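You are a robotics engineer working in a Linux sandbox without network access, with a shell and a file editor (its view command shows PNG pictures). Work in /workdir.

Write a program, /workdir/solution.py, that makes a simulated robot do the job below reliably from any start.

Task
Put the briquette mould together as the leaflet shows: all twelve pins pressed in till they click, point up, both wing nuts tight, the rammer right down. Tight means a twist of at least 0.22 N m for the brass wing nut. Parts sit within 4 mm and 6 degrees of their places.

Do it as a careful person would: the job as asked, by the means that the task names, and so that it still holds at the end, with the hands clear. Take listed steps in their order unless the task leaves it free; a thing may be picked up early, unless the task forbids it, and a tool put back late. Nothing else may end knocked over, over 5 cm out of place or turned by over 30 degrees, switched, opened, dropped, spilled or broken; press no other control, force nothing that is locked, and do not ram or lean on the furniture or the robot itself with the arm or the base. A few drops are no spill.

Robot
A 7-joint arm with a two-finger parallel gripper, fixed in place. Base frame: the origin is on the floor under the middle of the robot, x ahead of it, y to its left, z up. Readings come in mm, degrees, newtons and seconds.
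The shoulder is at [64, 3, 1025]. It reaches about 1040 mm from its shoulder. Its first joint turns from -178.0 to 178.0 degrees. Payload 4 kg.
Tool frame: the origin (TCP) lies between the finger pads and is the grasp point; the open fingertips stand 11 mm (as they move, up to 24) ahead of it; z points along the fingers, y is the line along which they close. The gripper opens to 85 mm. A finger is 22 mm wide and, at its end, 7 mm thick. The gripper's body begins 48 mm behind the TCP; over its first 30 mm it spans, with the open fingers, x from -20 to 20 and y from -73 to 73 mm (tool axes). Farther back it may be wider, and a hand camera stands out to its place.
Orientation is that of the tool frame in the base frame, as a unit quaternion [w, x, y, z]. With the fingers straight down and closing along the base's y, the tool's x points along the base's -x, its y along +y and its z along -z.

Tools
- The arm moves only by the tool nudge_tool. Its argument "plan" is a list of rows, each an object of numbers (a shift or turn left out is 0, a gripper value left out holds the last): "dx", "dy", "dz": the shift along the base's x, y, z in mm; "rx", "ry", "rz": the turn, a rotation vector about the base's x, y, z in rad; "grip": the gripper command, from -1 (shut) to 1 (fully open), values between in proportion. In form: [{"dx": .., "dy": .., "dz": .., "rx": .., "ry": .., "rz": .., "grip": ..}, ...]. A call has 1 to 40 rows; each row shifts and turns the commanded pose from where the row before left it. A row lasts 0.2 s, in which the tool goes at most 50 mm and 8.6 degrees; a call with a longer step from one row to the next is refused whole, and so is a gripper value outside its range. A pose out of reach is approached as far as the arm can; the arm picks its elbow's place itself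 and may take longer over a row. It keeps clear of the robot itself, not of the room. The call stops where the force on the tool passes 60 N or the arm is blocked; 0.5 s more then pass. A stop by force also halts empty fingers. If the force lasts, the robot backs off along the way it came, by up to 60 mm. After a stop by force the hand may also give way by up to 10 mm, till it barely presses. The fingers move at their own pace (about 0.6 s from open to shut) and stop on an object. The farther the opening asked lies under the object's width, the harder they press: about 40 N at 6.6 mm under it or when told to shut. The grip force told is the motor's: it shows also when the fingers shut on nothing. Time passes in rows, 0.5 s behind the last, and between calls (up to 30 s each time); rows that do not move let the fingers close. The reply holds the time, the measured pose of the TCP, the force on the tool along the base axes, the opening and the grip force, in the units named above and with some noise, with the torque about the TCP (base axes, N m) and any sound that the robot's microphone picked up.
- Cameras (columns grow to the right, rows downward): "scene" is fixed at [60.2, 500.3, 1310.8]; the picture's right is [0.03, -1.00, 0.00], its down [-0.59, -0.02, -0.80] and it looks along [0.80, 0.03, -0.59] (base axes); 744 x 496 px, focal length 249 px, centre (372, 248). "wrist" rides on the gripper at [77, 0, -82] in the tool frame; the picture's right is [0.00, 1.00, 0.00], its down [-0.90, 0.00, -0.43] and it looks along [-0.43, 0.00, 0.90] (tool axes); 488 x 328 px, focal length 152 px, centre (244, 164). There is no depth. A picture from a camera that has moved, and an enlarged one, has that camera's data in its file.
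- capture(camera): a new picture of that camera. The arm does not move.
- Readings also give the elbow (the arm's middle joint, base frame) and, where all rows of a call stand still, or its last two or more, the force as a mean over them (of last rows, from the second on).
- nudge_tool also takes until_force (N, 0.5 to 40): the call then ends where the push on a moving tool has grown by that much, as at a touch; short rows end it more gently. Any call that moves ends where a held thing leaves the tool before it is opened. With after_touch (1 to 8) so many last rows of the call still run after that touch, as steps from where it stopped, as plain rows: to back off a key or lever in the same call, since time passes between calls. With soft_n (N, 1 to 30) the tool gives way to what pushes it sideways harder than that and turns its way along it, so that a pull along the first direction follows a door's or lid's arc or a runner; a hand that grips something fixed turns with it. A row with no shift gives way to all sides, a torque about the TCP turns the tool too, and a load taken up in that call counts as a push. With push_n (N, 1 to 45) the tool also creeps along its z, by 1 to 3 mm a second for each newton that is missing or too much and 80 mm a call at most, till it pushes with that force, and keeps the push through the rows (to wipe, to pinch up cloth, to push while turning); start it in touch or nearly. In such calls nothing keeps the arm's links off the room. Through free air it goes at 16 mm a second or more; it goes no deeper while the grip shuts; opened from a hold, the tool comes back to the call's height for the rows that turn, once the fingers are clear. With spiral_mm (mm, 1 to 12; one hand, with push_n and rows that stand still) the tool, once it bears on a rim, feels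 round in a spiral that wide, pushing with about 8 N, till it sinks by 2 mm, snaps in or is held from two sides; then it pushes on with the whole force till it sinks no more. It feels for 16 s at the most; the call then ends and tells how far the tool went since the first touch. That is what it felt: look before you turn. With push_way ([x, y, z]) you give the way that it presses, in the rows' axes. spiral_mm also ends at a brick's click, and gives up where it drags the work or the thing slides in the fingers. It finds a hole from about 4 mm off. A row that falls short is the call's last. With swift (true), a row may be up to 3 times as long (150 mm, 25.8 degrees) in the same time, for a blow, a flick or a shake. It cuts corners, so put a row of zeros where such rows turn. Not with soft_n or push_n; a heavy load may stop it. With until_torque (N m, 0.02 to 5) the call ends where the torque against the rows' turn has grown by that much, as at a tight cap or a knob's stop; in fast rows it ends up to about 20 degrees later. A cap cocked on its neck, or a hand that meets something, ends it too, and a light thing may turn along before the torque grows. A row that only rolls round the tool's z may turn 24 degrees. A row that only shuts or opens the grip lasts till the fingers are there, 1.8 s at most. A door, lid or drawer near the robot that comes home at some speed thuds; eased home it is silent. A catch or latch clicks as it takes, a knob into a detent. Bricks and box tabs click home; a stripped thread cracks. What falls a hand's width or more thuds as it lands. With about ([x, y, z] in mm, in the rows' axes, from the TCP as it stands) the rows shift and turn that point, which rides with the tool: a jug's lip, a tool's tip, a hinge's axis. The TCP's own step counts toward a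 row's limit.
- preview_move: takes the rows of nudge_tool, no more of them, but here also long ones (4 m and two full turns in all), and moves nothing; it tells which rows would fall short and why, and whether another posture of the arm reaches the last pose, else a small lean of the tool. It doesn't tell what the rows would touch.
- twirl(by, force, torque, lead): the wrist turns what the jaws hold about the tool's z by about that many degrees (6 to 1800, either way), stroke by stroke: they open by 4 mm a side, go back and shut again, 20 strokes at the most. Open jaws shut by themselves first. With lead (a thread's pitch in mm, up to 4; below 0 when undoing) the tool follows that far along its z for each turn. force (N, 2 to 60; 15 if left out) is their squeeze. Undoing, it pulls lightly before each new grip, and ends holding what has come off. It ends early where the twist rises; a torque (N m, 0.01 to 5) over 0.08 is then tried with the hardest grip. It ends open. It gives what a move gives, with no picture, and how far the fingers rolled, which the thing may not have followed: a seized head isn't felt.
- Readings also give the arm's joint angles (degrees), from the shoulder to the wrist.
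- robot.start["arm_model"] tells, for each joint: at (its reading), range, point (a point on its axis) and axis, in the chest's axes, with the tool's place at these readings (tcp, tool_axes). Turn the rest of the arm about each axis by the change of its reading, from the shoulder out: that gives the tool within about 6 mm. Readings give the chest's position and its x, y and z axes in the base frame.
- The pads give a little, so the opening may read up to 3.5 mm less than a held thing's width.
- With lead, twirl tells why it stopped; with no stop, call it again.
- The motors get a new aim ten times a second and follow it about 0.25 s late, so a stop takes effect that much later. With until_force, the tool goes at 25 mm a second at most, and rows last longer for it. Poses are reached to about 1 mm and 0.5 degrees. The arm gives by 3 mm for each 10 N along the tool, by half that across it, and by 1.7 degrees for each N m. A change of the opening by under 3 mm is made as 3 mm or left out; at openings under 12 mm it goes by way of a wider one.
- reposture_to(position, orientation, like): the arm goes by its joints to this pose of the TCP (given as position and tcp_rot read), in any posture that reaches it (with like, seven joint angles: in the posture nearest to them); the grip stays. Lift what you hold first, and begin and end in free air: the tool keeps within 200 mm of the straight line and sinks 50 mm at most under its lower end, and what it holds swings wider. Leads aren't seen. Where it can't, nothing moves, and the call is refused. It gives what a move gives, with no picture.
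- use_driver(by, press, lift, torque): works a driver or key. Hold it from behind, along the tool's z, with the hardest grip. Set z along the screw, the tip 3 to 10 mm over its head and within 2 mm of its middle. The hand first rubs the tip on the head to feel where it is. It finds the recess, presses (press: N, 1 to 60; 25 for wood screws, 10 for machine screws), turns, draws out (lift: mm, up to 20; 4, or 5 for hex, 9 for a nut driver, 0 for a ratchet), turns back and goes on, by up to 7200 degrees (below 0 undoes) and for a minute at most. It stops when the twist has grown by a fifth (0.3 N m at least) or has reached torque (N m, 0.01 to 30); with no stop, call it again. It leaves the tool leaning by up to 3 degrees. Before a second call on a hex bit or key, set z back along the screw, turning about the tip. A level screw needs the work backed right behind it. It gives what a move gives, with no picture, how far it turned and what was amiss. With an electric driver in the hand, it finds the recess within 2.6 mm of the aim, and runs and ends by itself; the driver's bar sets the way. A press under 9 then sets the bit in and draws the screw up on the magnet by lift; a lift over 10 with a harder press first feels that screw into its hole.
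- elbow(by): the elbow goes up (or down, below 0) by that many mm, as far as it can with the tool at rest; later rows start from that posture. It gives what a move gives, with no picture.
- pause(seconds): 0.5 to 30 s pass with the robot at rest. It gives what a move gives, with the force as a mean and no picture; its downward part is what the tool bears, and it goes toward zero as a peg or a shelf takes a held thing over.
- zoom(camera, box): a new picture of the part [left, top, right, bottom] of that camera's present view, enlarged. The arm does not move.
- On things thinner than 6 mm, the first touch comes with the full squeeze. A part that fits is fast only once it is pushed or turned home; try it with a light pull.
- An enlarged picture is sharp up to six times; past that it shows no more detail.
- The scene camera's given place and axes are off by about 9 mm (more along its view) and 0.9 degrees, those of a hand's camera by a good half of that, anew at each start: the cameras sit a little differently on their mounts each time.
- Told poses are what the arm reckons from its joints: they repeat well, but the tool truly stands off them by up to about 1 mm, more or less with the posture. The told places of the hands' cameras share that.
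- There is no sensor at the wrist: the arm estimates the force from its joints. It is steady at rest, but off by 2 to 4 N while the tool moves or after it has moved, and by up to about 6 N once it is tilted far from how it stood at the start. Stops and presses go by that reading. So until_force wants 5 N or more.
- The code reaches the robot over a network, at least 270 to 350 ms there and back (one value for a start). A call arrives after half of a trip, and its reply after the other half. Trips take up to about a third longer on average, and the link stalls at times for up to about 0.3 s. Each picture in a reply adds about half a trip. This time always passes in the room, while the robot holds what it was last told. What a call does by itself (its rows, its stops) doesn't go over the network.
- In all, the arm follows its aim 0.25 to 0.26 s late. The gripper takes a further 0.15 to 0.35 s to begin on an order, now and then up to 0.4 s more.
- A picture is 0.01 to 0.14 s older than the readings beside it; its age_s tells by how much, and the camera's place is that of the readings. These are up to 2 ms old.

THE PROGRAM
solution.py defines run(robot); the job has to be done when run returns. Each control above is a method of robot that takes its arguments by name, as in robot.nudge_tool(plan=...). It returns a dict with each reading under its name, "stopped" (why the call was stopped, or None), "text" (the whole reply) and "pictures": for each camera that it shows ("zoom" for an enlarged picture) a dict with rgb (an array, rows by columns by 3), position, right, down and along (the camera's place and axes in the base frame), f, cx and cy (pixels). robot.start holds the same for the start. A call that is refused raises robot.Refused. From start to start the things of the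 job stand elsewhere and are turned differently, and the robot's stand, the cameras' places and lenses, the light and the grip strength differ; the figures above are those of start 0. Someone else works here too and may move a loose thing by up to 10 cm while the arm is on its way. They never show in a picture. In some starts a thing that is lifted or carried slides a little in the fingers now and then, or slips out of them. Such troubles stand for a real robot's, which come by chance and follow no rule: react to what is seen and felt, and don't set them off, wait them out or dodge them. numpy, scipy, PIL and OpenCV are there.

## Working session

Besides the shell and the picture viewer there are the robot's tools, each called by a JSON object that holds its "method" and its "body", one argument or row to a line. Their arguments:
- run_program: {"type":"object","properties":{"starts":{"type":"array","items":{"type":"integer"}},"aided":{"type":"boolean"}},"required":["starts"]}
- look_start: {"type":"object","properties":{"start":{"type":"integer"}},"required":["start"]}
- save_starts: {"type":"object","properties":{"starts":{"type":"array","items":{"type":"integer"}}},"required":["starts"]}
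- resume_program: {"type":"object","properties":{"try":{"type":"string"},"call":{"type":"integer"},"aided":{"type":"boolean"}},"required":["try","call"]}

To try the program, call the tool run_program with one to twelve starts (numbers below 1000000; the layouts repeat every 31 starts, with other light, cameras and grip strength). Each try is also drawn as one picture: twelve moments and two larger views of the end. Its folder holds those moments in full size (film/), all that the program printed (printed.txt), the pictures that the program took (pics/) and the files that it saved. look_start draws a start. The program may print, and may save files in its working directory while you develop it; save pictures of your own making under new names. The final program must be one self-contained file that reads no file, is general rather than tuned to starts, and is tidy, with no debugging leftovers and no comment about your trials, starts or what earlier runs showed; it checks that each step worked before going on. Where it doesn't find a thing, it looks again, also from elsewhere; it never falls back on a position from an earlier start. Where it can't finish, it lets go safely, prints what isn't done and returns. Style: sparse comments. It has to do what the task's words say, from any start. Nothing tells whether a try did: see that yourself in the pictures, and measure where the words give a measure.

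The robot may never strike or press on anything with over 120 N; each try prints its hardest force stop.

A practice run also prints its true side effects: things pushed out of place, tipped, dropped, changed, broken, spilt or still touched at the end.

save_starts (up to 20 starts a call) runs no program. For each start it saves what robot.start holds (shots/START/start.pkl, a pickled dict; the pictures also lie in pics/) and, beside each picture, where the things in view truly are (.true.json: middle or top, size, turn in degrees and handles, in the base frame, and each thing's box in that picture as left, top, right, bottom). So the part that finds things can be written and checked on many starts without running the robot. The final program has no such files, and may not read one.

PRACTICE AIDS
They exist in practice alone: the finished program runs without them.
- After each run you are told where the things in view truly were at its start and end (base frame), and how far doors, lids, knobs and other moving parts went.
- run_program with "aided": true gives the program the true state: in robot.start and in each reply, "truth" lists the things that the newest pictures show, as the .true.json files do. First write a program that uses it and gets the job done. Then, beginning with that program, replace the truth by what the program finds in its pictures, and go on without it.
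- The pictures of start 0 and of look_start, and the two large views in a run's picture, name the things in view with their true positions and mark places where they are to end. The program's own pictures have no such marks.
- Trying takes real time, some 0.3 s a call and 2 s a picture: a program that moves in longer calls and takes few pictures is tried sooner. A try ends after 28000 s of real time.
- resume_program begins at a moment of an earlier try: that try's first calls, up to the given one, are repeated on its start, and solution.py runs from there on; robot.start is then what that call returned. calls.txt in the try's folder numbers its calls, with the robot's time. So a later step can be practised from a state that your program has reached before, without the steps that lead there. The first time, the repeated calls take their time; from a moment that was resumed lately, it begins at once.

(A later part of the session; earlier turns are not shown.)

```bash
cd /workdir && cat src/c_parts.py src/d_nut.py src/d_room.py
```

```text
# ---------------------------------------------------------------- the parts

HOLES = np.r_[polar(15.0, 45 + 90 * np.arange(4)), polar(36.5, 22.5 + 45 * np.arange(8))]
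RACK = box(44.0 * np.arange(-1.5, 2), (-50, 0, 50), (0,))
BOARD_THICK, BASE_THICK, STUD_AT, STUD_TOP = 12.0, 20.0, 80.0, 93.0
PIN_LENGTH, PIN_DEPTH, PIN_GRIP = 85.0, 16.0, 28.0
LIFTER_THICK, POST_AT, POST_TOP = 4.5, 74.3, 40.0
BARREL_HIGH, BARREL_WALL = 74.0, 53.4
RAMMER_HIGH, KNOB_AT = 116.0, 102.0

# The room that each part takes up, as convex pieces.
BULK = {
    "board": [box((-450, 450), (-170, 170), (0,))],
    "rack": [box((-90, 90), (-72, 72), (-70,))],
    "base": [box((-100, 100), (-65, 65), (0,))] + [drum(4, 0, STUD_TOP, (x, 0)) for x in (-STUD_AT, STUD_AT)],
    "pin": [drum(6, 0, PIN_LENGTH - 9), drum(2.25, PIN_LENGTH - 9, PIN_LENGTH)],
    "lifter": [drum(59, 0, LIFTER_THICK), box((-13, 13), (-86, -70, 70, 86), (0, LIFTER_THICK))]
    + [drum(7.5, 0, POST_TOP, (0, y)) for y in (-POST_AT, POST_AT)],
    "barrel": [drum(55, 0, BARREL_HIGH)] + [box((56 * s, 75 * s, 93 * s), (-14, 14), (71, BARREL_HIGH)) for s in (-1, 1)],
    "rammer": [drum(50, 0, 10.5), drum(17, 90, RAMMER_HIGH)],
}


def warmth(rgb):
    return (rgb[..., 0] - rgb[..., 2]) / (rgb[..., 0] + rgb[..., 2] + 60)


def board_shape():
    """Origin in the middle of the top face, x along it."""
    s = Shape(warmth)
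    for z, kind in ((0, s.FAR), (-BOARD_THICK, s.NEAR)):
        s.line(*box((450,), (-170, 170), (z,)), *box((-450,), (170, -170), (z,)), np.array([450, -170, z]), kind=kind)
    return s


def base_shape(pins=(), barrel=False):
    """Origin in the middle of the top face, x through the studs."""
    s = Shape(greenness, level=-2.2, period=180)
    for k in pins:
        s.rod(HOLES[k], 7.0, 0, PIN_LENGTH - PIN_DEPTH, sides=False)
    if barrel:
        s.rod((0, 0), 57.0, 0, LIFTER_THICK + BARREL_HIGH, sides=False)
    for side in (0, 180):
        R = turn(z=side)
        s.rod(apply(R, [STUD_AT, 0, 0]), 4.5, 0, STUD_TOP, sides=False)
        for z, kind in ((-2.2, s.FAR), (-BASE_THICK, s.NEAR)):
            s.line(*apply(R, [[99.7, -59, z], [99.7, 59, z]]), kind=kind)
            s.line(*apply(R, [[94, 64.5, z], [-94, 64.5, z]]), kind=kind)
    return s


def lifter_shape():
    """Origin under the middle, y through the posts."""
    s = Shape(level=LIFTER_THICK, period=180)
    for c in HOLES:
        s.ring(c + LIFTER_THICK * UP, 6.5, hole=True)
    for z, kind in ((LIFTER_THICK, s.FAR), (0, s.NEAR)):
        s.ring([0, 0, z], 58.8, kind, keep=lambda P: abs(P[:, 0]) > 15)
        for side in (0, 180):
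            s.line(*apply(turn(z=side), [[12.9, 61, z], [12.9, 85.8, z], [-12.9, 85.8, z], [-12.9, 61, z]]), kind=kind)
    for y in (-POST_AT, POST_AT):
        s.rod((0, y), 7.6, LIFTER_THICK, POST_TOP)
        s.ring([0, y, POST_TOP - 1], 7.6, s.FAR)
    return s


def barrel_shape():
    """Origin under the middle, x through the ears."""
    s = Shape(redness, level=BARREL_HIGH, period=180)
    s.ring([0, 0, BARREL_HIGH], 54.7, s.FAR, keep=lambda P: abs(P[:, 1]) > 16)
    s.ring([0, 0, 0], 54.7, s.NEAR, keep=lambda P: abs(P[:, 1]) > 24)
    s.ring([0, 0, BARREL_HIGH], 52.1, s.INNER, hole=True)
    for side in (0, 180):
        R = turn(z=side)
        for z, kind in ((BARREL_HIGH, s.FAR), (BARREL_HIGH - 2.5, s.NEAR)):
            s.ring(apply(R, [STUD_AT, 0, z]), 5.1, kind, hole=True)
            s.line(*apply(R, [[57, -13.8, z], [92.9, -13.8, z], [92.9, 13.8, z], [57, 13.8, z]]), kind=kind)
    s.rod((0, 0), 54.7, 0, BARREL_HIGH - 3.5)
    return s


def rammer_shape():
    """Origin under the middle of its plate."""
    s = Shape(level=10.5, period=90)
    for c in HOLES:
        s.ring(c + 10.5 * UP, 6.4, hole=True)
    s.ring([0, 0, 10.5], 49.8)
    s.ring([0, 0, 0], 49.8, s.NEAR)
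    s.rod((0, 0), 5.0, 10.5, 89)
    s.rod((0, 0), 17.0, 90, 110)
    s.ring([0, 0, 111], 17.0, s.FAR)
    return s


def pin_shape():
    """Origin at the point."""
    s = Shape()
    s.ring([0, 0, 0], 2.25)
    s.rod((0, 0), 6.0, -10, 0, taper=0.375)
    s.rod((0, 0), 6.0, -60, -10)
    return s


def lying_pin_shape():
    """Origin under the middle, x toward the point."""
    s = Shape(level=6.0)
    s.line(*np.c_[[-42.5, 32.5, 42.5, 42.5, 32.5, -42.5, -42.5], [-6, -6, -2.25, 2.25, 6, 6, -6], [6.0] * 7])
    return s


def tip_map(view, centre, half):
    """How much each place on that level looks like a pin's small bare top, and the places."""
    rgb, valid, P = view.plan(centre, half, 1.0)
    pale = rgb[..., 2] - 0.5 * rgb[..., 0]
    spot = (cv2.GaussianBlur(pale, (0, 0), 1.3) - cv2.GaussianBlur(pale, (0, 0), 3.5)) / (cv2.GaussianBlur(rgb[..., 0], (0, 0), 8) + 30)
    return np.clip(spot / 0.04, -1, 1) * ndimage.binary_erosion(valid, iterations=6), P


def find_rack(view, centre, half):
    """The pose of the grid of pin points, and its score."""
    spot, P = tip_map(view, centre, half)
    spot = cv2.GaussianBlur(spot.astype(np.float32), (0, 0), 1.0)
    best = (None, 0.0)
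    for yaw in np.arange(0, 180, 1.5):
        total = sum(np.roll(spot, (-v, -u), (0, 1)) for u, v, _ in np.rint(apply(turn(z=yaw), RACK)).astype(int)) / len(RACK)
        k = np.unravel_index(total.argmax(), total.shape)
        if total[k] > best[1]:
            best = stand(P[k], yaw), float(total[k])
    return best


# A wing nut: origin under its hub, z along the thread, x through the wings.
HUB_RADIUS, HUB_HIGH, WING_THICK = 8.3, 12.2, 3.7
WING = np.array([[7.0, 2.7], [13.8, 5.6], [20.6, 16.2], [18.8, 21.8], [12.3, 20.9], [7.0, 11.5]])
NUT_PIECES = [drum(HUB_RADIUS, 0, HUB_HIGH)] + [
    np.array([[s * x, y * WING_THICK / 2, z] for x, z in WING for y in (-1, 1)]) for s in (-1, 1)]
NUT_MIDDLE = np.array([0.0, 0.0, 11.0])
BULK["nut"] = NUT_PIECES


def nut_holds(points):
    """Ways to shut the fingers on a nut: the points that they would meet, the direction, and how far that is askew."""
    yield points[np.hypot(points[:, 0], points[:, 1]) < HUB_RADIUS + 0.1], np.array([0.0, 1.0, 0.0]), 0
    for askew in (0, -17, 17):
        yield points[points[:, 2] > HUB_HIGH + 1], polar(1.0, askew), abs(askew)
    for s in (-1, 1):
        along = np.array([0.517 * s, 0, 0.856])
        for askew in (0, -16, 16, -32, 32, -48, 48):
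            yield points[points @ along > 15], turn(*askew * along)[:3, :3] @ [0.856 * s, 0, -0.517], abs(askew)


def brass_spots(view):
    """Labels of the patches that are yellower than the wood, and the yellowness they were cut at."""
    b = brassiness(view.rgb) * (view.free > 0)
    warm = b[(b > 0.1) & (view.rgb[..., 0] > 1.15 * view.rgb[..., 1])]
    cut = max(np.median(warm) + 0.11, 0.3) if len(warm) > 0.1 * b.size else 0.33
    labels, _ = ndimage.label(ndimage.binary_closing(b > cut, iterations=1))
    return labels, b, cut


def spot_nuts(view, z):
    """Places at the height z where the picture shows brass of a nut's size."""
    labels, b, cut = brass_spots(view)
    joined = ndimage.label(ndimage.binary_dilation(labels > 0, iterations=2))[0] * (labels > 0)
    found = []
    for k, part in enumerate(ndimage.find_objects(joined), 1):
        v, u = np.nonzero(joined[part] == k)
        uv = np.c_[u + part[1].start, v + part[0].start]
        p = view.on_plane(uv.mean(0), z)
        scale = view.scale(p)
        if 90 < len(uv) / scale ** 2 < 900 and np.ptp(uv, axis=0).max() / scale < 70 and b[uv[:, 1], uv[:, 0]].max() > cut + 0.1:
            found.append(p)
    return found


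def nut_outline(view, near):
    """The patch of brass nearest to that place, and the points of its outline."""
    labels, b, cut = brass_spots(view)
    scale, aim = view.scale(near), view.project(near)
    joined = ndimage.label(ndimage.binary_dilation(labels > 0, iterations=int(scale) + 1))[0] * (labels > 0)
    big = [k for k in range(1, joined.max() + 1) if 70 < (joined == k).sum() / scale ** 2 < 1200]
    if not big:
        return None
    mask = joined == min(big, key=lambda k: norm(np.array(ndimage.center_of_mass(joined == k))[::-1] - aim))
    size = 2 * int(1.2 * scale) + 1
    mask = cv2.morphologyEx(mask.astype(np.uint8), cv2.MORPH_CLOSE, cv2.getStructuringElement(cv2.MORPH_ELLIPSE, (size, size)))
    mask = ndimage.binary_fill_holes(mask).astype(np.uint8)
    edge = np.concatenate(cv2.findContours(mask, cv2.RETR_EXTERNAL, cv2.CHAIN_APPROX_NONE)[0])[:, 0]
    edge = edge[cv2.erode(view.free, np.ones((5, 5)), borderValue=0)[edge[:, 1], edge[:, 0]] > 0]
    return (mask, edge[::len(edge) // 130 + 1].astype(float)) if len(edge) > 30 else None


def nut_hulls(view, T):
    return [cv2.convexHull(view.project(apply(T, P)).astype(np.float32))[:, 0] for P in NUT_PIECES]


def outline_errors(view, edge, T):
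    distances = []
    for hull in nut_hulls(view, T):
        side = np.roll(hull, -1, 0) - hull
        n = side[:, ::-1] * [1, -1] / (norm(side, axis=1)[:, None] + 1e-9)
        distances.append((edge @ n.T - (hull * n).sum(1)).max(1))
    return (np.min(distances, 0) + 0.5) / view.scale(T[:3, 3])


def overlap(view, mask, T):
    drawn = np.zeros_like(mask)
    for hull in nut_hulls(view, T):
        cv2.fillConvexPoly(drawn, np.clip(hull, -9e3, 9e3).astype(np.int32), 1)
    drawn[view.free == 0] = 0
    return np.count_nonzero(drawn & mask) / max(np.count_nonzero(drawn | mask), 1)


def match_outlines(seen, T0):
    middle, x = T0 @ shift(*NUT_MIDDLE), np.zeros(6)

    def errors(y):
        T = moved(middle, y) @ shift(*-NUT_MIDDLE)
        return np.concatenate([outline_errors(v, edge, T) for v, (_, edge) in seen])
    for width in (9, 4, 2, 1.2):
        x = descend(errors, 1.0, (30, 30, 30, 60, 60, 60), x, width, 3)
    return moved(middle, x) @ shift(*-NUT_MIDDLE)


def fit_nut(views, near):
    """The pose of the nut that the views show near that place, and the share of its edges that match."""
    seen = [(v, o) for v in views if (o := nut_outline(v, near))]
    if len(seen) < 2:
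        return None, 0.0
    A, rhs = 1e-4 * np.eye(3), 1e-4 * np.asarray(near)
    for v, (mask, _) in seen:
        ray = v.on_plane(ndimage.center_of_mass(mask)[::-1], near[2]) - v.eye
        across = np.eye(3) - np.outer(ray, ray) / (ray @ ray)
        A, rhs = A + across, rhs + across @ v.eye
    middle = np.linalg.solve(A, rhs)
    guesses = [stand(middle, yaw) @ turn(x=tip) @ turn(z=roll) @ shift(*-NUT_MIDDLE) for yaw in range(0, 360, 20)
               for tip, roll in ((0, 0), (90, 0), (90, 30), (90, -30), (90, 65), (90, -65), (55, 0), (125, 0), (180, 0))]
    guesses.sort(key=lambda T: -sum(overlap(v, mask, T) for v, (mask, _) in seen))
    fits = [fit(views, Solid(NUT_PIECES), match_outlines(seen, T), (5, 5, 5, 20, 20, 20), (2, 1.5, 1, 0.7)) for T in guesses[:7]]
    return max(fits, key=lambda found: found[1])


# ---------------------------------------------------------------- keeping clear

def finger_points(width):
    tip, w = tip_ahead(width), width / 2
    P = np.r_[box(np.linspace(-11, 11, 5), (w, w + 7), tip - np.array([0, 5, 11, 18, 27, 37])),
              box((-7.5, 0, 7.5), (w + 13.5,), tip - np.array([5, 12, 22, 32])),
              box((-14, -5, 5, 14), (w + 8, w + 16, w + 24), (tip - 42,)),
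              box((-20, -10, 0, 10, 20), (w + 8, w + 16, w + 24, w + 32), (tip - 51,))]
    return np.r_[P, P * [1, -1, 1]]


def body_points(width):
    links = box((-15, 15), np.outer((-1, 1), (width / 2 + 32, width / 4 + 47, 64)).ravel(), (-48, -64))
    return np.concatenate([links, drum(40, -66, -90), drum(45, -115, -140), drum(48, -170, -200), drum(48, -250, -320),
                           box((55, 75, 96), (-22, 0, 22), (-112, -90, -70))])


class Relief:
    """The height of everything known on the table, as two maps: a close one and one with room to spare."""
    CELL = 1.5

    def __init__(self, centre, table, pieces):
        self.corner = np.asarray(centre[:2]) - 750
        self.close = np.full((1000, 1000), table, np.float32)
        for P in sorted(pieces, key=lambda P: P[:, 2].max()):
            hull = cv2.convexHull(np.rint((P[:, :2] - self.corner) / self.CELL * 16).astype(np.int32))
            cv2.fillConvexPoly(self.close, hull, float(P[:, 2].max()), shift=4)
        self.roomy = cv2.dilate(self.close, cv2.getStructuringElement(cv2.MORPH_ELLIPSE, (17, 17)))
        self.close = cv2.dilate(self.close, cv2.getStructuringElement(cv2.MORPH_CROSS, (3, 3)))

    def height(self, P, roomy=False):
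        k = np.clip(np.rint((P[..., :2] - self.corner) / self.CELL).astype(int), 0, 999)
        return (self.roomy if roomy else self.close)[k[..., 1], k[..., 0]]

    def above(self, P, roomy=False):
        return (P[..., 2] - self.height(P, roomy)).min(-1)

    def clearance(self, T, *widths):
        """How far the hand stays above things at this pose, at each of these openings."""
        fingers = np.concatenate([finger_points(w) for w in widths])
        return min(self.above(apply(T, fingers)), self.above(apply(T, body_points(max(widths))), True) - 4)


class Grasp:
    """A pose of the tool, the width that it shuts on, the opening it comes with, and its cost."""

    def __init__(self, tool, width, opening, cost=0.0):
        self.tool, self.width, self.opening, self.cost = tool, width, opening, cost


def tilt_of(tool):
    return 180 - lean_of(tool)


def tools_across(axis, tilts):
    """The orientations that close along the axis, leaning by each tilt, with the camera on the upper side."""
    for y in (axis / norm(axis), -axis / norm(axis)):
        z = y * y[2] - UP
        T = np.eye(4)
        T[:3, :3] = np.c_[np.cross(y, z) / norm(z), y, z / norm(z)]
        for tilt in tilts:
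            yield T @ turn(y=tilt)


def skin(pieces, spacing=1.2):
    """Points spread over the edges of convex pieces."""
    points = []
    for P in pieces:
        hull = ConvexHull(P)
        for face, others, plane in zip(hull.simplices, hull.neighbors, hull.equations):
            for k, other in enumerate(others):
                if plane[:3] @ hull.equations[other, :3] < 0.999:
                    a, b = P[np.delete(face, k)]
                    points.append(np.linspace(a, b, int(norm(b - a) / spacing) + 2))
    points = np.concatenate(points)
    return points[np.unique(np.rint(points / spacing), axis=0, return_index=True)[1]]


def pinches(points, centre, axis, width, relief, cost=0.0):
    """Grasps of a small part, given by points on it, that close along the axis about centre.

    A grasp costs less the deeper both contacts lie in the pads."""
    opening, tip = max(width + 9, 16), tip_ahead(width)
    fingers = np.r_[finger_points(width), finger_points(opening)]
    offsets = box(np.arange(-12, 13, 2.0), (0,), np.arange(0, 17, 1.0))
    found = []
    for R in tools_across(axis, range(-66, 67, 6)):
        Q = (points - centre) @ R[:3, :3]
        depth = np.minimum(11 - abs(Q[:, 0] + offsets[:, :1]), offsets[:, 2:] - Q[:, 2])
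        side = Q[:, 1]
        hold = np.minimum(*(np.max(depth, 1, where=(s * side > width / 2 - 1.0), initial=-9) for s in (-1, 1)))
        foul = np.max(depth, 1, where=abs(side) > width / 2 + 1.5, initial=-9)
        at = centre - (offsets * [1, 0, -1] + tip * UP) @ R[:3, :3].T
        room = relief.above(at[:, None] + apply(R, fingers))
        worth = np.where((foul < -1.2) & (room > 0.4), np.minimum(hold, 6) + 0.3 * np.minimum(room, 3) + 0.4 * np.minimum(-foul, 3), -9)
        k = worth.argmax()
        if worth[k] > 0 and hold[k] > 1.5:
            found.append(Grasp(shift(*at[k]) @ R, width, opening, cost - worth[k]))
    return found
```

```bash
cd /workdir && cat src/e_arm.py src/f_bench.py
```

```text
# ---------------------------------------------------------------- the arm

WRIST_BACK, WRIST_REACH = 309.7, 722.0


class Arm:
    """Moves the tool between poses and takes pictures. aim is the pose last commanded."""

    def __init__(self, robot):
        self.robot, self.reply = robot, robot.start
        self.shoulder = np.array(robot.start["chest position"]) + [60.0, 0.0, 0.0]
        self.aim = self.pose
        self.wide = robot.start["pictures"]["wrist"]
        self.told_mount = inv(self.pose) @ View(self.wide).told
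        self.mount = self.told_mount.copy()
        self.heard = ""

    @property
    def pose(self):
        T = shift(*self.reply["position"])
        T[:3, :3] = Rotation.from_quat(np.roll(self.reply["tcp_rot"], -1)).as_matrix()
        return T

    @property
    def width(self):
        return self.reply["gripper_width"]

    def azimuth(self, p):
        return heading(np.asarray(p)[:2] - self.shoulder[:2])

    def stretch(self, T):
        """How far the wrist would be beyond its reach."""
        return norm(apply(T, [0, 0, -WRIST_BACK]) - self.shoulder) - WRIST_REACH

    def within_reach(self, T):
        wrist = apply(T, [0, 0, -WRIST_BACK]) - self.shoulder
        over = norm(wrist[:2]) - np.sqrt(max((WRIST_REACH + 6) ** 2 - wrist[2] ** 2, 0))
        return shift(*(-max(over, 0) * wrist[:2] / norm(wrist[:2]))) @ T

    def roll_of(self, T):
        """The tool's yaw, unwrapped the way that the last joint can turn."""
        az = self.azimuth(T[:3, 3])
        return az + wrap(heading(T[:, 1]) + 90 - az)

    def path(self, A, B, step, angle):
        ya, yb = self.roll_of(A), self.roll_of(B)
        level = turn(z=-ya) @ A
        lean = between(level, turn(z=-yb) @ B)[3:]
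        way = B[:3, 3] - A[:3, 3]
        n = int(max(norm(way) / step, (abs(yb - ya) + norm(lean)) / angle)) + 1
        out = []
        for s in np.arange(1, n + 1) / n:
            T = turn(z=ya + s * (yb - ya)) @ turn(*(s * lean)) @ level
            T[:3, 3] = A[:3, 3] + s * way
            out.append(self.within_reach(T) if norm(way) > 25 else T)
        return out

    def run(self, poses, width=None, **stops):
        """Sends the poses as rows. True if the tool was stopped on the way."""
        self.heard = ""
        for k in range(0, len(poses), 40):
            chunk, start = poses[k:k + 40], self.aim
            steps = [between(a, b) for a, b in zip([start] + chunk, chunk)]
            rows = [dict(zip(("dx", "dy", "dz", "rx", "ry", "rz"), np.r_[d[:3], np.radians(d[3:])].tolist())) for d in steps]
            if width is not None:
                rows[0]["grip"] = float(np.clip(width / 42.5 - 1, -1, 1))
            self.reply = self.robot.nudge_tool(plan=rows, **stops)
            self.heard += str(self.reply.get("heard") or "")
            self.aim = chunk[-1]
            if self.reply["stopped"] or "out of reach" in self.reply["text"]:
                self.aim = self.stopped_at([start] + chunk) if stops else self.pose
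                return True
        return False

    def stopped_at(self, poses):
        """The place on the commanded way that is nearest to where the tool stands."""
        here = self.pose
        fine = [moved(a, s * between(a, b)) for a, b in zip(poses, poses[1:]) for s in np.linspace(0, 1, 11)]
        return min(fine, key=lambda T: norm(between(T, here)))

    def move(self, *goals, width=None, step=45.0, angle=7.5, still=0, **stops):
        poses, at = [], self.aim
        for goal in goals:
            poses += poses[-1:] + self.path(at, goal, step, angle)
            at = poses[-1]
        return self.run(poses + poses[-1:] * still, width, **stops)

    def settle(self):
        """In free air, takes up where the tool really comes to stand, which changes with posture and load."""
        error = between(self.aim, self.pose)
        self.aim = moved(self.aim, error if norm(error) > 0.9 else error / 2)

    def rise(self, by, width=None, step=30.0):
        self.move(shift(z=by) @ self.aim, width=width, step=step, still=1)
        self.settle()

    def grip(self, width):
        self.run([self.aim] * 2, width)
        return self.width

    def touch(self, depth, force=7.0, step=4.0):
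        """Goes down by depth at most. True if it met something."""
        return self.move(shift(z=-depth) @ self.aim, step=step, until_force=force)

    def reposture(self, T):
        az = self.azimuth(T[:3, 3])
        q = np.roll(Rotation.from_matrix(T[:3, :3]).as_quat(), 1)
        self.reply = self.robot.reposture_to(position=T[:3, 3].tolist(), orientation=q.tolist(),
                                             like=[az, 20, 0, 80, 0, 80, self.roll_of(T) - az])
        self.aim = T

    def look(self, target=None, radius=None):
        """A wrist picture, enlarged so that it just holds a ball of that radius about the target."""
        if target is None:
            pic = self.robot.capture(camera="wrist")["pictures"]["wrist"]
        else:
            wide = View(self.wide, self.pose, self.mount)
            size = np.array(wide.free.shape[::-1], float)
            uv = wide.project(np.asarray(target) + radius * (wide.pose[:3, :2] @ polar(1.0, np.arange(0, 360, 30))[:, :2].T).T)
            half = size / 2 * np.clip((np.ptp(uv, axis=0) / size).max(), 1 / 6, 1)
            mid = np.clip((uv.min(0) + uv.max(0)) / 2, half, size - half)
            pic = self.robot.zoom(camera="wrist", box=np.r_[mid - half, mid + half].round().astype(int).tolist())["pictures"]["zoom"]
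        tool = View(pic).told @ inv(self.told_mount)
        tool[:3, 3] = self.reply["position"]
        return View(pic, tool, self.mount, self.width)

    def viewpoint(self, target, floor, side=0.0, lean=0.0):
        """A pose for looking at the target with the fingertips at the height floor.

        side turns the view away from the robot's direction, lean slants it outward."""
        yaw = self.azimuth(target) + side
        for extra in np.arange(0, 60, 4.0):
            for tilt in np.arange(max(lean + extra - 10, 0), lean + extra + 27, 4.0):
                T = down([0, 0, 0], yaw, tilt)
                T[2, 3] = floor + 24
                eye = (T @ self.mount)[:3, 3]
                T[:2, 3] = target[:2] - eye[:2] - polar((eye[2] - target[2]) * np.tan(np.radians(lean + extra)), yaw)[:2]
                if self.stretch(T) < 0:
                    return T
        return self.within_reach(T)


# ---------------------------------------------------------------- the job

class Bench:
    """What is known of the table, and the moves that every step uses. things: name -> pose."""

    def __init__(self, robot):
        self.robot, self.arm = robot, Arm(robot)
        self.things = {}
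        self.seated, self.fitted = [], set()
        self.held, self.held_width, self.lost_at = None, 0.0, {}

    @property
    def base(self):
        return self.things["base"]

    def level(self, above_base=0.0):
        return self.base[2, 3] + above_base

    def on_base(self, x, y, z=0.0):
        return apply(self.base, [x, y, z])

    def bulk(self, name, T=None):
        return [apply(self.things[name] if T is None else T, P) for P in BULK[name.split()[0]]]

    def relief(self, without=None, extra=()):
        pieces = [P for name in self.things if name != without for P in self.bulk(name)]
        pieces += [P for k in self.seated for P in self.bulk("pin", self.base @ shift(*HOLES[k] - PIN_DEPTH * UP))]
        return Relief(self.base[:3, 3], self.level(-BASE_THICK - BOARD_THICK), pieces + list(extra))

    def travel(self, goal, width=None):
        """Takes the empty hand up, over everything on the table, and down to the goal."""
        arm = self.arm
        hand = np.r_[finger_points(0), finger_points(85), body_points(85)]
        top = max([self.level(STUD_TOP)] + [P[:, 2].max() for name in self.things for P in self.bulk(name)])
        z = top + 16 - min((hand @ T[2, :3]).min() for T in (arm.aim, goal))
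        way = [shift(z=z - T[2, 3]) @ T for T in (arm.aim, goal) if T[2, 3] < z - 1]
        if arm.move(*way, goal, width=width, still=2):
            arm.rise(30)
            raise Trouble("the hand was stopped on its way")
        arm.settle()

    def view(self, target, radius, side=0.0, lean=0.0, above=STUD_TOP + 25, width=None):
        self.travel(self.arm.viewpoint(target, self.level(above), side, lean), width)
        return self.arm.look(target, radius)

    def low_way(self, goal, vias, relief, points):
        """Poses from here by the vias to above the goal, at each place just high enough for those tool points."""
        arm = self.arm
        stops = np.array([arm.aim[:3, 3], *vias, goal[:3, 3]])
        along = np.r_[0, np.cumsum(gap(stops[1:], stops[:-1]) + 1e-3)]
        poses = [arm.aim] + arm.path(arm.aim, goal, 8 * max(norm(stops[-1] - stops[0]), 1) / max(along[-1], 8), 3.0)
        s = np.linspace(0, along[-1], len(poses))
        places = np.c_[np.interp(s, along, stops[:, 0]), np.interp(s, along, stops[:, 1]), np.zeros(len(s))]
        poses = [shift(*(p - T[:3, 3])) @ T for p, T in zip(places, poses)]
        need = np.array([16 - relief.above(apply(T, points), True) for T in poses])
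        z = (need - 1.5 * np.maximum(abs(s[:, None] - s) - 12, 0)).max(1)
        z[0], z[-1] = max(z[0], stops[0, 2]), max(z[-1], stops[-1, 2])
        z = np.minimum(np.maximum.accumulate(z), np.maximum.accumulate(z[::-1])[::-1])
        return [shift(z=h) @ T for h, T in zip(z, poses)], z.mean() + 0.05 * along[-1]

    def carry(self, goal, routes=((),)):
        """Takes the held part to that pose of it, by the lowest route. Raises Dropped if it gets lost."""
        arm, (name, held) = self.arm, self.held
        goal = goal @ inv(held)
        points = np.concatenate([finger_points(arm.width), body_points(arm.width), *self.bulk(name, held)])
        relief = self.relief()
        way = min((self.low_way(goal, vias, relief, points) for vias in routes), key=lambda w: w[1])[0]
        rows = arm.path(arm.aim, way[0], 25, 7) + [way[0]]
        for T, after in zip(way[1:], way[2:]):
            d = between(rows[-1], after)
            if norm(d[:3]) > 30 or norm(d[3:]) > 7:
                rows += arm.path(rows[-1], arm.within_reach(T), 40, 8)
        rows += arm.path(rows[-1], arm.within_reach(way[-1]), 40, 8)
        stopped = arm.run(rows + rows[-1:] + arm.path(rows[-1], goal, 25, 7) + [goal] * 2)
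        self.check_hold()
        if stopped:
            raise Trouble(f"the {name} met something on its way")
        arm.settle()

    def check_hold(self):
        arm = self.arm
        if "left the tool" in (arm.reply["stopped"] or "") or arm.width < min(self.held_width - 4, 0.6 * self.held_width):
            name, held = self.held
            self.held = None
            self.lost_at[name.split()[0]] = (arm.pose @ held)[:3, 3]
            note('DROP', name, arm.pose[:3, 3], arm.reply['stopped'], truth(name.split()[0], arm.pose[:3, 3], 200))  # dev
            raise Dropped(f"the {name} slipped from the fingers")

    def can_reach(self, tool, rise=0.0):
        arm = self.arm
        return (max(arm.stretch(tool), arm.stretch(shift(z=rise) @ tool)) < 0 and tool[2, 0] > -0.75 and tilt_of(tool) < 68
                and abs(arm.roll_of(tool) - arm.azimuth(tool[:3, 3])) < 150)

    def choose(self, name, grasps, goals, rise=(30, 30), own=(), costs=None):
        """The cheapest grasp with which the hand can take the part and set it at one of the goals, that goal and the cost."""
        arm, relief, best = self.arm, self.relief(name), (None, None, np.inf)
        start = self.relief(name, own) if len(own) else relief

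        def strain(tool):
            return (tilt_of(tool) / 45) ** 2 + 0.004 * abs(arm.roll_of(tool) - arm.azimuth(tool[:3, 3]))
        for g in sorted(grasps, key=lambda g: g.cost + strain(g.tool)):
            if g.cost + strain(g.tool) > best[2]:
                break
            if not self.can_reach(g.tool, rise[0]) or any(start.clearance(g.tool @ shift(z=-back), *widths) < 0.3 for back, widths in (
                    (0, (g.width, g.opening)), (15, (g.opening,)), (35, (g.opening,)))):
                continue
            relative = inv(self.things[name]) @ g.tool
            for goal, extra in zip(goals, costs or [0.0] * len(goals)):
                tool = goal @ relative
                cost = g.cost + strain(g.tool) + strain(tool) + extra
                if cost < best[2] and self.can_reach(tool, rise[1]) and relief.clearance(tool, g.width, g.width + 8) > 0.5:
                    best = g, goal, cost
        return best

    def free_spot(self, name, radius, near):
        """The nearest place on the board with that much room around it, and room for the hand before it."""
        relief, board = self.relief(name), self.things["board"]
        spots = apply(board, box(np.arange(-440, 441, 10), np.arange(-170 + max(radius + 8, 62), 120, 10), (0,)))
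        disc = np.concatenate([polar(r, np.arange(0, 360, 10)) for r in np.arange(radius, 0, -12)])
        flat = abs(relief.height(spots[:, None] + disc) - board[2, 3]).max(1) < 1
        toward = self.arm.shoulder - spots
        toward *= [1, 1, 0] / norm(toward[:, :2], axis=1)[:, None]
        before = spots[:, None, None] + np.arange(0, 161, 20)[:, None, None] * toward[:, None, None] + polar(35, np.arange(0, 360, 30))
        flat &= relief.height(before, True).max((1, 2)) < board[2, 3] + 30
        if not flat.any():
            raise Trouble("no free place on the board")
        return min(spots[flat], key=lambda p: gap(p, near))

    def look_at(self, name, T):
        points = np.concatenate(self.bulk(name, T))
        middle = (points.min(0) + points.max(0)) / 2
        return self.arm.look(middle, norm(points - middle, axis=1).max() + 8)

    def take(self, name, grasp, shape):
        """Checks that the part is still there, shuts the fingers on it and lifts it a little. False if they did not get it."""
        arm, before, known = self.arm, grasp.tool @ shift(z=-35), self.things[name]
        self.travel(before, grasp.opening)
        T, share = fit([self.look_at(name, known)], shape, known, (0.3, 0.3, 0.05, 0.05, 0.05, 0.5), (2, 1.5, 1))
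        note('check', name, between(known, T), share)  # dev
        if share < 0.35 or gap(T[:3, 3], known[:3, 3]) > 2.5:
            return False
        self.things[name], tool = T, T @ inv(known) @ grasp.tool
        arm.move(tool, step=5, still=1, until_force=12)
        off = between(tool, arm.pose)
        width = arm.grip(0) if norm(off[:3]) < 3 else -9
        note('take', name, off, 'tilt', tilt_of(grasp.tool), 'width', grasp.width, width, arm.reply['force'], truth(name.split()[0], self.things[name][:3, 3]))  # dev
        if not max(grasp.width - 5, 0.5) < width < grasp.width + 4:
            arm.grip(grasp.opening)
            arm.move(before)
            arm.settle()
            return False
        self.held, self.held_width = (name, inv(arm.pose) @ self.things.pop(name)), width
        arm.move(shift(z=22) @ arm.aim, step=10, still=1)
        self.check_hold()
        arm.settle()
        return True

    def lower(self, goal, force=8.0, beyond=6.0):
        """Lowers the held part onto that pose till it bears. Returns how far above it the part stopped."""
        arm, tool = self.arm, goal @ inv(self.held[1])
        arm.move(shift(z=arm.aim[2, 3] - tool[2, 3]) @ tool, step=14, angle=3, still=1)
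        arm.move(shift(z=-beyond) @ tool, step=5, until_force=force)
        self.check_hold()
        return arm.pose[2, 3] - tool[2, 3]

    def release(self, by=9.0, back=35.0):
        """Opens the fingers a little and draws them back along themselves."""
        arm, (name, held) = self.arm, self.held
        self.things[name], self.held = arm.pose @ held, None
        arm.grip(max(arm.width + by, 14))
        arm.move(arm.aim @ shift(z=-back), step=15, still=1)
        arm.settle()

    def set_down(self, goal):
        self.carry(shift(z=22) @ goal)
        left = self.lower(goal, 6.0, 3.0)
        note('set', self.held[0], left, self.arm.width, truth(self.held[0].split()[0], goal[:3, 3]))  # dev
        self.release()

    # ---- the base

    def base_in(self, view, centre, half, step, heights):
        """Likely poses of the base, best first."""
        found = sorted((f for dz in heights for f in search(view, base_shape(), centre + dz * UP, half, step)), key=lambda f: -f[1])
        return [T for k, (T, score) in enumerate(found)
                if score > 0.45 and all(gap(T[:3, 3], other[:3, 3]) > 90 for other, _ in found[:k])]

    def find_base(self):
        arm = self.arm
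        ahead = np.array([550.0, 0.0, arm.shoulder[2] - 260])
        places = [T[:3, 3] for T in self.base_in(View(self.robot.start["pictures"]["scene"]), ahead, 800, 4.0, (-30, 0, 30))[:3]]
        places += [np.r_[arm.shoulder[:2], ahead[2]] + polar(600, a) for a in (0, 30, 60, -30, -60, 90, -90)]
        for k, place in enumerate(places):
            T = arm.viewpoint(place, ahead[2] + 175, 0, -10)
            if k == 0:
                arm.reposture(T)
            arm.move(T, width=0, still=2)
            view = arm.look()
            for guess in self.base_in(view, np.r_[place[:2], ahead[2]], 300, 2.5, range(-45, 46, 15))[:2]:
                T, share = fit([view], base_shape(), guess, (30, 30, 30, 1, 1, 30), (10, 6, 4, 3))
                note('wrist', pp(T), share)  # dev
                if share > 0.7:
                    self.things["base"] = stand(T[:3, 3], arm.azimuth(T[:3, 3]) - 90 + wrap(yaw_of(T) - arm.azimuth(T[:3, 3]) + 90, 180))
                    return
        raise Trouble("the base was not found")

    def calibrate(self):
        """Finds the wrist camera's true mount from views of the base, and its height by a touch."""
        arm, views = self.arm, []
        for height, aside in ((185, [(55, -50, 125), (55, 50, 40), (55, -50, -40), (55, 50, -125)]),
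                              (100, [(0, 0, -120), (0, 0, 120), (0, 0, 0)])):
            centre = self.on_base(0, 0)
            for x, y, side in aside:
                T = down(centre + height * UP, arm.azimuth(centre) + side) @ shift(-x, -y)
                arm.move(arm.within_reach(T), angle=8.3, still=2)
                views.append(arm.look(centre, 105))
            arm.mount[:] = arm.told_mount
            self.things["base"], share = calibrate(views, base_shape(), self.base, arm.mount)
            note('cal', pp(self.base), share, between(arm.told_mount, arm.mount))  # dev
            if share < 0.45:
                raise Trouble("the views of the base do not agree")
        arm.move(down(self.on_base(0, 0, 60), arm.roll_of(arm.aim)))
        if not arm.touch(65):
            raise Trouble("the base was not felt")
        error = arm.pose[2, 3] - tip_ahead(0) - self.level()
        arm.mount[2, 3] -= error
        self.things["base"] = stand(self.base[:3, 3] + error * UP, yaw_of(self.base))
        note('touch', error, pp(self.base))  # dev
        arm.rise(120, width=30, step=45)

    def see_base(self, view=None):
        """Follows the base, which is loose, in a picture from where the hand is. False if it is not seen there."""
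        view = view or self.arm.look(self.on_base(0, 0), 105)
        T, share = fit([view], base_shape(self.seated, "barrel" in self.fitted), self.base, (30, 30, 0.05, 0.02, 0.02, 30))
        note('base', between(self.base, T)[[0, 1, 5]], share)  # dev
        if share > 0.5:
            self.things["base"] = stand(np.r_[T[:2, 3], self.level()], yaw_of(T))
        return share > 0.5
```

```bash
cd /workdir && cat src/g_job.py
```

```text
class Job(Bench):
    """The steps of the leaflet."""
    SHAPES = {"lifter": lifter_shape(), "barrel": barrel_shape(), "rammer": rammer_shape()}

    # ---- finding the parts

    def survey(self):
        """Finds the board, and roughly what stands on it."""
        places = [self.on_base(x, 70, -BASE_THICK) for x in (-260, 20, 300)]
        views = [self.view(p, 900, 0, -12, 190, 0) for p in places]
        guess = self.base @ shift(0, 60, -BASE_THICK)
        T, share = fit(views, board_shape(), guess, (30, 30, 0.05, 0.02, 0.02, 30), (20, 10, 5, 3, 2))
        note('board', between(guess, T), share)  # dev
        self.things["board"] = stand(T[:3, 3], yaw_of(T)) if share > 0.5 else guess
        for name, shape in self.SHAPES.items():
            found = [f for v, p in zip(views, places) for f in self.guesses(name, v, p, 260)]
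            if found:
                self.things[name] = max(found, key=lambda f: f[1])[0]
                note('survey', name, pp(self.things[name]), max(f[1] for f in found), truth(name))  # dev

    def guesses(self, name, view, place, half):
        others = [T[:3, 3] for other, T in self.things.items() if other != name and other in self.SHAPES]
        return [(T, score) for T, score in search(view, self.SHAPES[name], np.r_[place[:2], self.level(-BASE_THICK)], half)
                if score > 0.25 and all(gap(T[:3, 3], p) > 40 for p in others)]

    def places(self, name, likely):
        """Where to look for a part: where it was lost or is likely to be, then all over the board."""
        first = ([self.lost_at.pop(name)] if name in self.lost_at else []) + [likely]
        spots = [self.on_base(x, y) for y in (40, 190, -80) for x in (-380, -190, 0, 190, 380)]
        return [np.r_[p[:2], self.level(-BASE_THICK)] for p in first + sorted(spots, key=lambda p: gap(p, first[0]))]

    def measure(self, name, guess):
        """The part's pose from two close views, and the share of its edges that match."""
        shape, middle = self.SHAPES[name], apply(guess, [0, 0, 0.6 * self.SHAPES[name].level + 15 * (name == "rammer")])
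        views = [self.view(middle, 108, side, 16, 125, 0) for side in (-50, 50)]
        level = fit(views, shape, stand(guess[:3, 3], yaw_of(guess)), LEVEL, (8, 5, 3, 1.5, 1))
        best = fit(views, shape, guess, FREE, (8, 5, 3, 1.5, 1))
        for lean in polar(9.0, np.arange(0, 360, 60)) if max(best[1], level[1]) < 0.65 else ():
            best = max(best, fit(views, shape, moved(guess, np.r_[0, 0, 0, lean]), FREE, (10, 6, 4, 3, 1.5, 1)), key=lambda f: f[1])
        return level if level[1] > best[1] - 0.06 else best

    def locate(self, name):
        for place in self.places(name, self.things.get(name, self.base)[:3, 3]):
            for guess, score in self.guesses(name, self.view(place, 190, 0, -5, 150, 0), place, 190)[:2]:
                T, share = self.measure(name, guess)
                note('locate', name, score, pp(T), share, truth(name))  # dev
                if share > 0.55:
                    self.things[name] = T
                    return T
        raise Trouble(f"the {name} was not found")

    def follow_base(self):
        for side in (0, 40, -40):
            if self.see_base(self.view(self.on_base(0, 0), 115, side, 0, 135, 0)):
                return
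            for T in self.base_in(self.arm.look(), self.on_base(0, 0), 200, 2.5, (0,))[:1]:
                self.things["base"] = T @ turn(z=180 * (abs(wrap(yaw_of(T) - yaw_of(self.base))) > 90))
        raise Trouble("the base was lost from sight")

    def hover(self, shape, goal):
        """Carries the part there, and looks how it sits in the fingers and where the base is."""
        self.see_held(shape)
        self.carry(goal)
        self.see_held(shape)
        name, held = self.held
        view = self.arm.look(self.on_base(0, 0), 115)
        for P in self.bulk(name, self.arm.pose @ held):
            view.hide(P)
        self.see_base(view)

    def see_held(self, shape):
        arm, (name, held) = self.arm, self.held
        known = arm.pose @ held
        T, share = fit([self.look_at(name, known)], shape, known, (5, 5, 3, 5, 5, 10), (8, 5, 3, 1.5, 1))
        note('held', name, between(known, T), share, pp(T), truth(name, T[:3, 3], 70))  # dev
        if share > 0.5:
            self.held = name, inv(arm.pose) @ T
        return share > 0.5

    def attempt(self, step, tries=6):
        """Repeats a step till it says that it has worked."""
        for _ in range(tries):
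            try:
                if step():
                    return
            except Dropped:
                self.arm.rise(40, 30)
        raise Trouble("it did not work after several tries")

    # ---- the pins

    def find_pins(self):
        for x, y in ((-230, 0), (230, 0), (-200, 130), (200, 130), (0, 160)):
            place = self.on_base(x, y, PIN_LENGTH - BASE_THICK)
            rack, score = find_rack(self.view(place, 125, 0, -12, STUD_TOP + 55), place, 170)
            note('rack', pp(rack), score)  # dev
            if score > 0.68:
                self.things["rack"] = rack
                self.things.update({f"pin {k}": stand(tip - PIN_LENGTH * UP) for k, tip in enumerate(apply(rack, RACK))})
                return
        raise Trouble("the pins were not found")

    def hole_yaw(self, k):
        """The fingers close along the ring of holes; the pin sits in them toward its middle."""
        inward = heading(self.on_base(0, 0) - apply(self.base, HOLES[k]))
        facing = abs(wrap(inward - self.arm.azimuth(self.on_base(0, 0)))) < 90
        return (inward, 4.0) if facing else (inward + 180, -4.0)

    def take_pin(self, name, k):
        """Takes a standing pin by its top, in the way that suits the hole. False if it is not there."""
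        arm, tip = self.arm, apply(self.things[name], PIN_LENGTH * UP)
        yaw, offset = self.hole_yaw(k)

        def grasp(above=0.0):
            return down(tip + (above - PIN_GRIP) * UP, yaw, tilt) @ shift(-offset, 0, -tip_ahead(12))
        for tilt, yaw in [(0, yaw)] + [(t, arm.azimuth(tip)) for t in (6, 10, 14, 20)]:
            if arm.stretch(grasp(PIN_LENGTH)) < 0:
                break
        self.travel(grasp(PIN_GRIP + 32), 28)
        T, share = fit([arm.look(tip - 15 * UP, 25)], pin_shape(), stand(tip), (9, 9, 0.05, 0.5, 0.5, 0.01), (3, 2, 1, 0.7))
        note('pin', name, T[:3, 3] - tip, lean_of(T), share, 'tilt', tilt)  # dev
        del self.things[name]
        self.lost_at["pin"], tip = tip, T[:3, 3]
        if share < 0.3:
            return False
        arm.move(grasp(), step=25, still=1)
        if not 8 < arm.grip(0) < 14:
            arm.grip(28)
            arm.rise(PIN_GRIP + 30)
            return False
        H = inv(arm.pose) @ stand(tip - PIN_LENGTH * UP)
        self.held = name, shift(H[0, 3], 0, H[2, 3]) @ turn(y=heading(-H[[2, 0], 2])) @ turn(x=180)
        self.held_width = arm.width
        arm.move(shift(z=28) @ arm.aim, step=14)
        self.check_hold()
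        return True

    def set_pin(self, k):
        """Brings the held pin in from the side, low over the base, and presses it into the hole."""
        arm, (name, held), corner = self.arm, self.held, np.sign(HOLES[k])

        def over(height, aside=(0, 0)):
            return stand(apply(self.base, HOLES[k] + np.r_[aside, height]), self.hole_yaw(k)[0])
        side = np.sign(apply(inv(self.base), arm.aim[:3, 3])[0])
        lane = [self.on_base(side * 125, corner[1] * 45), self.on_base(side * 60, corner[1] * 45)]
        around = [self.on_base(x * side, corner[1] * 66) for x in (30, -25)]
        self.carry(over(26, 27 * corner[:2]), [(), lane, lane + around, lane[1:], lane[1:] + around])
        if not self.see_base():
            self.carry(over(PIN_LENGTH + 20))
            self.see_base()
        for aside in [(0, 0)] + list(polar(np.repeat([2.0, 4.0], 6), np.arange(0, 720, 60))[:, :2]):
            left = self.lower(over(-PIN_DEPTH, aside), 12, 10)
            note('in', k, left, arm.heard, arm.reply['force'])  # dev
            if left < PIN_DEPTH - 4:
                break
            arm.move(shift(z=16) @ arm.aim, step=10, still=1)
        else:
            raise Trouble("a pin did not find its hole")
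        clicked = bool(arm.heard) or self.push(22, 13)
        arm.grip(16.5)
        self.held = None
        arm.rise(PIN_GRIP + 30)
        if not clicked:
            arm.move(down(apply(self.base, HOLES[k]) + (PIN_LENGTH + 32) * UP, arm.roll_of(arm.aim)), width=0, still=3)
            arm.touch(30, 6)
            clicked = self.push(34, 26) or arm.pose[2, 3] - tip_ahead(0) < self.level(PIN_LENGTH - PIN_DEPTH + 1)
            arm.rise(45)
        if not clicked:
            raise Trouble("a pin did not click home")
        self.seated.append(k)
        return True

    def push(self, depth, force):
        """Presses straight down, making up for the way that the arm bends. True at a click."""
        arm = self.arm
        arm.move(shift(*polar(-0.11 * depth, arm.azimuth(arm.aim[:3, 3]), -depth)) @ arm.aim, step=4, until_force=force)
        note('push', arm.heard, between(arm.aim, arm.pose), apply(inv(self.base), arm.pose[:3, 3]), arm.reply['force'])  # dev
        return bool(arm.heard)

    def press_pins(self):
        self.find_pins()
        order = [0, 1, 2, 3] + sorted(range(4, 12), key=lambda k: -gap(apply(self.base, HOLES[k]), self.arm.shoulder))
        for k in order:
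            self.attempt(lambda: self.take_pin(self.next_pin(), k) and self.set_pin(k))

    def next_pin(self):
        standing = [name for name, T in self.things.items() if name.startswith("pin") and lean_of(T) < 8]
        if not standing:
            raise Trouble("a pin is missing")
        return min(standing, key=lambda name: gap(self.things[name][:3, 3], self.arm.shoulder) + gap(self.things[name][:3, 3], self.base[:3, 3]))

    # ---- the lifter

    def fit_lifter(self):
        arm, shape = self.arm, self.SHAPES["lifter"]
        self.follow_base()
        T = self.locate("lifter")
        grasps = [Grasp(T @ down([0, y, POST_TOP - depth], yaw, tilt) @ shift(z=-tip_ahead(15)), 15, 30,
                        2 * abs(np.sin(np.radians(yaw))) - 0.1 * depth)
                  for y in (-POST_AT, POST_AT) for yaw in range(0, 360, 15) for tilt in range(0, 50, 8) for depth in (26, 22, 18)]
        seats = [self.base @ turn(z=a) for a in (0, 180)]
        grasp, goal, _ = self.choose("lifter", grasps, [shift(z=10) @ S for S in seats], (40, 85), self.bulk("lifter")[:2])
        if grasp is None:
            raise Trouble("the lifter cannot be reached")
        seat = inv(self.base) @ shift(z=-10) @ goal
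        note('grasp', apply(inv(T), grasp.tool[:3, 3]), yaw_of(inv(T) @ grasp.tool), tilt_of(grasp.tool))  # dev
        if not self.take("lifter", grasp, shape):
            return False
        self.hover(shape, self.base @ shift(z=PIN_LENGTH + 5) @ seat)
        left = self.lower(self.base @ shift(z=10) @ seat, 10, 0)
        note('lifter', left, arm.reply['force'], truth('lifter'))  # dev
        self.release(8, 75)
        T, share = self.measure("lifter", self.base @ seat)
        note('seat', between(self.base @ seat, T), share, truth('lifter'))  # dev
        self.things["lifter"] = T
        self.fitted.add("lifter")
        return True

    # ---- the barrel

    def wall_grasps(self, T, angles, tilts, depths):
        """Grasps of the wall, with the part of the pads that is below the rim centred on it."""
        pad = box(np.linspace(-11, 11, 12), (0,), -np.arange(37.0))
        for tilt in tilts:
            for depth in depths:
                tip = down([0, 0, -depth], 0, tilt)
                below = apply(tip, pad)[apply(tip, pad)[:, 2] < 0, 0]
                if apply(tip, [-14, 0, -42])[2] > 3:
                    tool = shift(-(below.min() + below.max()) / 2) @ tip @ shift(z=-tip_ahead(3))
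                    for a, flip in [(a, flip) for a in angles for flip in (-90, 90)]:
                        yield Grasp(T @ stand(polar(BARREL_WALL - 0.4, a, BARREL_HIGH), a + flip) @ tool, 3.5, 20, -0.15 * depth)

    def fit_barrel(self):
        arm, shape = self.arm, self.SHAPES["barrel"]
        self.follow_base()
        T = self.locate("barrel")
        seats = [self.base @ shift(z=LIFTER_THICK) @ turn(z=a) for a in (0, 180)]
        grasp, goal, _ = self.choose("barrel", list(self.wall_grasps(T, (-90, 90), (0, 8, 16), (17, 14))),
                                     [shift(z=8) @ S for S in seats], (40, 80))
        if grasp is None:
            return self.fetch_barrel(T)
        seat = inv(self.base) @ shift(z=-8) @ goal
        note('grasp', apply(inv(T), grasp.tool[:3, 3]), yaw_of(inv(T) @ grasp.tool), tilt_of(grasp.tool))  # dev
        if not self.take("barrel", grasp, shape):
            return False
        self.hover(shape, self.base @ shift(z=PIN_LENGTH) @ seat)
        self.lower(self.base @ shift(z=30) @ seat, 8, 0)
        self.see_held(shape)
        left = self.lower(self.base @ seat, 8, 8)
        note('barrel', left, arm.reply['force'], truth('barrel'))  # dev
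        self.release(7, 45)
        self.fitted.add("barrel")
        T, share = self.measure("barrel", self.base @ seat)
        note('seat', between(self.base @ seat, T), share, truth('barrel'))  # dev
        self.things["barrel"] = T
        return True

    def fetch_barrel(self, T):
        """Stands the barrel nearer, where the hand can take it from straight above."""
        spot = self.free_spot("barrel", 62, self.on_base(200, -40))
        goals = [stand(spot, yaw_of(self.base) + a) for a in (0, 180, 30, 210, -30, 150)]
        goals = [G for G in goals if self.relief("barrel").above(np.concatenate(self.bulk("barrel", shift(z=1) @ G))) > 0]
        grasps = list(self.wall_grasps(T, [a for a in range(0, 360, 10) if 25 < a % 180 < 155], range(0, 66, 5), (20, 16, 12, 9, 6)))
        grasp, goal, _ = self.choose("barrel", grasps, goals, (40, 30), self.bulk("barrel")[1:])
        if grasp is None:
            raise Trouble("the barrel cannot be reached")
        note('grasp', apply(inv(T), grasp.tool[:3, 3]), yaw_of(inv(T) @ grasp.tool), tilt_of(grasp.tool), 'to', pp(inv(self.base) @ goal))  # dev
        if self.take("barrel", grasp, self.SHAPES["barrel"]):
            self.see_held(self.SHAPES["barrel"])
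            self.set_down(goal)
        return False

    # ---- the wing nuts

    def measure_nut(self, name, near):
        """True if a nut other than the one already known lies there."""
        views = [self.view(near, 36, side, lean, 105, 0) for side, lean in ((-60, 25), (0, -8), (60, 25))]
        T, share = fit_nut(views, near)
        note('nut', name, near, share, T is not None and (pp(inv(self.base) @ T), T[2, :3].round(2)), truth('nut', near))  # dev
        if share > 0.6 and all(norm(apply(T, NUT_MIDDLE) - p) > 9 for p in self.nuts()):
            self.things[name] = T
        return name in self.things

    def nuts(self):
        return [apply(T, NUT_MIDDLE) for name, T in self.things.items() if name.startswith("nut")]

    def locate_nut(self, name):
        near = self.on_base(370, -50)
        if name in self.things:
            near = apply(self.things.pop(name), NUT_MIDDLE)
            if self.measure_nut(name, near):
                return True
        tried = []
        for place in self.places("nut", near):
            for p in sorted(spot_nuts(self.view(place, 150, 0, -5, 150, 0), place[2] + 6), key=lambda p: gap(p, place)):
                fresh = all(gap(p, q) > 18 for q in tried + self.nuts())
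                if fresh and abs(apply(inv(self.things["board"]), p)[1]) < 270 and gap(p, self.arm.shoulder) < 980:
                    tried.append(p)
                    if self.measure_nut(name, p):
                        return True
        return False

    def nut_grasps(self, name, most_askew):
        T, relief, points, grasps = self.things[name], self.relief(name), skin(NUT_PIECES), []
        for met, axis, askew in nut_holds(points):
            side = met @ axis
            middle = met.mean(0) + ((side.min() + side.max()) / 2 - side.mean()) * axis
            if askew <= most_askew and abs(T[2, :3] @ axis) < 0.75:
                grasps += pinches(apply(T, points), apply(T, middle), T[:3, :3] @ axis, np.ptp(side), relief, 0.08 * askew)
        return grasps

    def lying_goals(self, name, spot, upright):
        """Ways to lay the nut at the spot with the same side up, and what it would cost to stand it up from each."""
        T = self.things[name]
        roll = 180 - np.copysign(90 - np.copysign(17, T[2, 0]), T[2, 1])
        goals = [stand(spot + HUB_RADIUS * UP, a) @ turn(y=90) @ turn(z=roll) @ shift(*-NUT_MIDDLE) for a in range(0, 360, 15)]
        self.things[name], costs = goals[0], []
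        grasps = self.nut_grasps(name, 0)
        for G in goals:
            self.things[name] = G
            turned = [Grasp(G @ inv(goals[0]) @ g.tool, g.width, g.opening, g.cost) for g in grasps]
            costs.append(min(self.choose(name, turned, upright[::2])[2], 6))
        self.things[name] = T
        return goals, list(ndimage.uniform_filter1d(np.array(costs, float) - min(costs), 3, mode="wrap"))

    def right_nut(self, name):
        """Stands the nut on its hub near the robot, or else lays it there so that this can be done next."""
        T, spot = self.things[name], self.free_spot(name, 50, self.on_base(175, -50))
        upright = [stand(spot, a) for a in range(0, 360, 15)]
        grasp, goal, cost = self.choose(name, self.nut_grasps(name, 20), upright)
        note('upright', grasp and (round(grasp.width), round(grasp.cost, 1), round(tilt_of(grasp.tool)), round(tilt_of(goal @ inv(T) @ grasp.tool))), cost)  # dev
        if cost > -1.5:
            goals, costs = self.lying_goals(name, spot, upright)
            other = self.choose(name, self.nut_grasps(name, 50), goals, costs=costs)
            grasp, goal, cost = other if other[2] < cost - 2 else (grasp, goal, cost)
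            note('flat', grasp and (round(grasp.width), round(grasp.cost, 1), round(tilt_of(grasp.tool)), round(tilt_of(goal @ inv(T) @ grasp.tool))), cost)  # dev
        if grasp is None:
            raise Trouble("a wing nut cannot be reached")
        if self.take(name, grasp, Solid(NUT_PIECES)):
            self.see_held(Solid(NUT_PIECES))
            self.set_down(goal)

    # ---- the rammer

    def fit_rammer(self):
        arm, shape = self.arm, self.SHAPES["rammer"]
        self.follow_base()
        T = self.locate("rammer")
        grasps = [Grasp(T @ down([0, 0, KNOB_AT], yaw, tilt) @ shift(z=10 - tip_ahead(34)), 34, 56)
                  for yaw in range(0, 360, 10) for tilt in range(0, 66, 5)]
        seats = [self.base @ shift(z=LIFTER_THICK) @ turn(z=a) for a in range(0, 360, 90)]
        grasp, goal, _ = self.choose("rammer", grasps, seats, (60, 110))
        if grasp is None:
            raise Trouble("the rammer cannot be reached")
        seat = inv(self.base) @ goal
        note('grasp', apply(inv(T), grasp.tool[:3, 3]), yaw_of(inv(T) @ grasp.tool), tilt_of(grasp.tool))  # dev
        if not self.take("rammer", grasp, shape):
            return False
        self.hover(shape, self.base @ shift(z=STUD_TOP + 22) @ seat)
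        left = self.lower(self.base @ seat, 10, 10)
        note('rammer', left, arm.reply['force'], truth('rammer'))  # dev
        self.release(16, 45)
        self.fitted.add("rammer")
        return True
```

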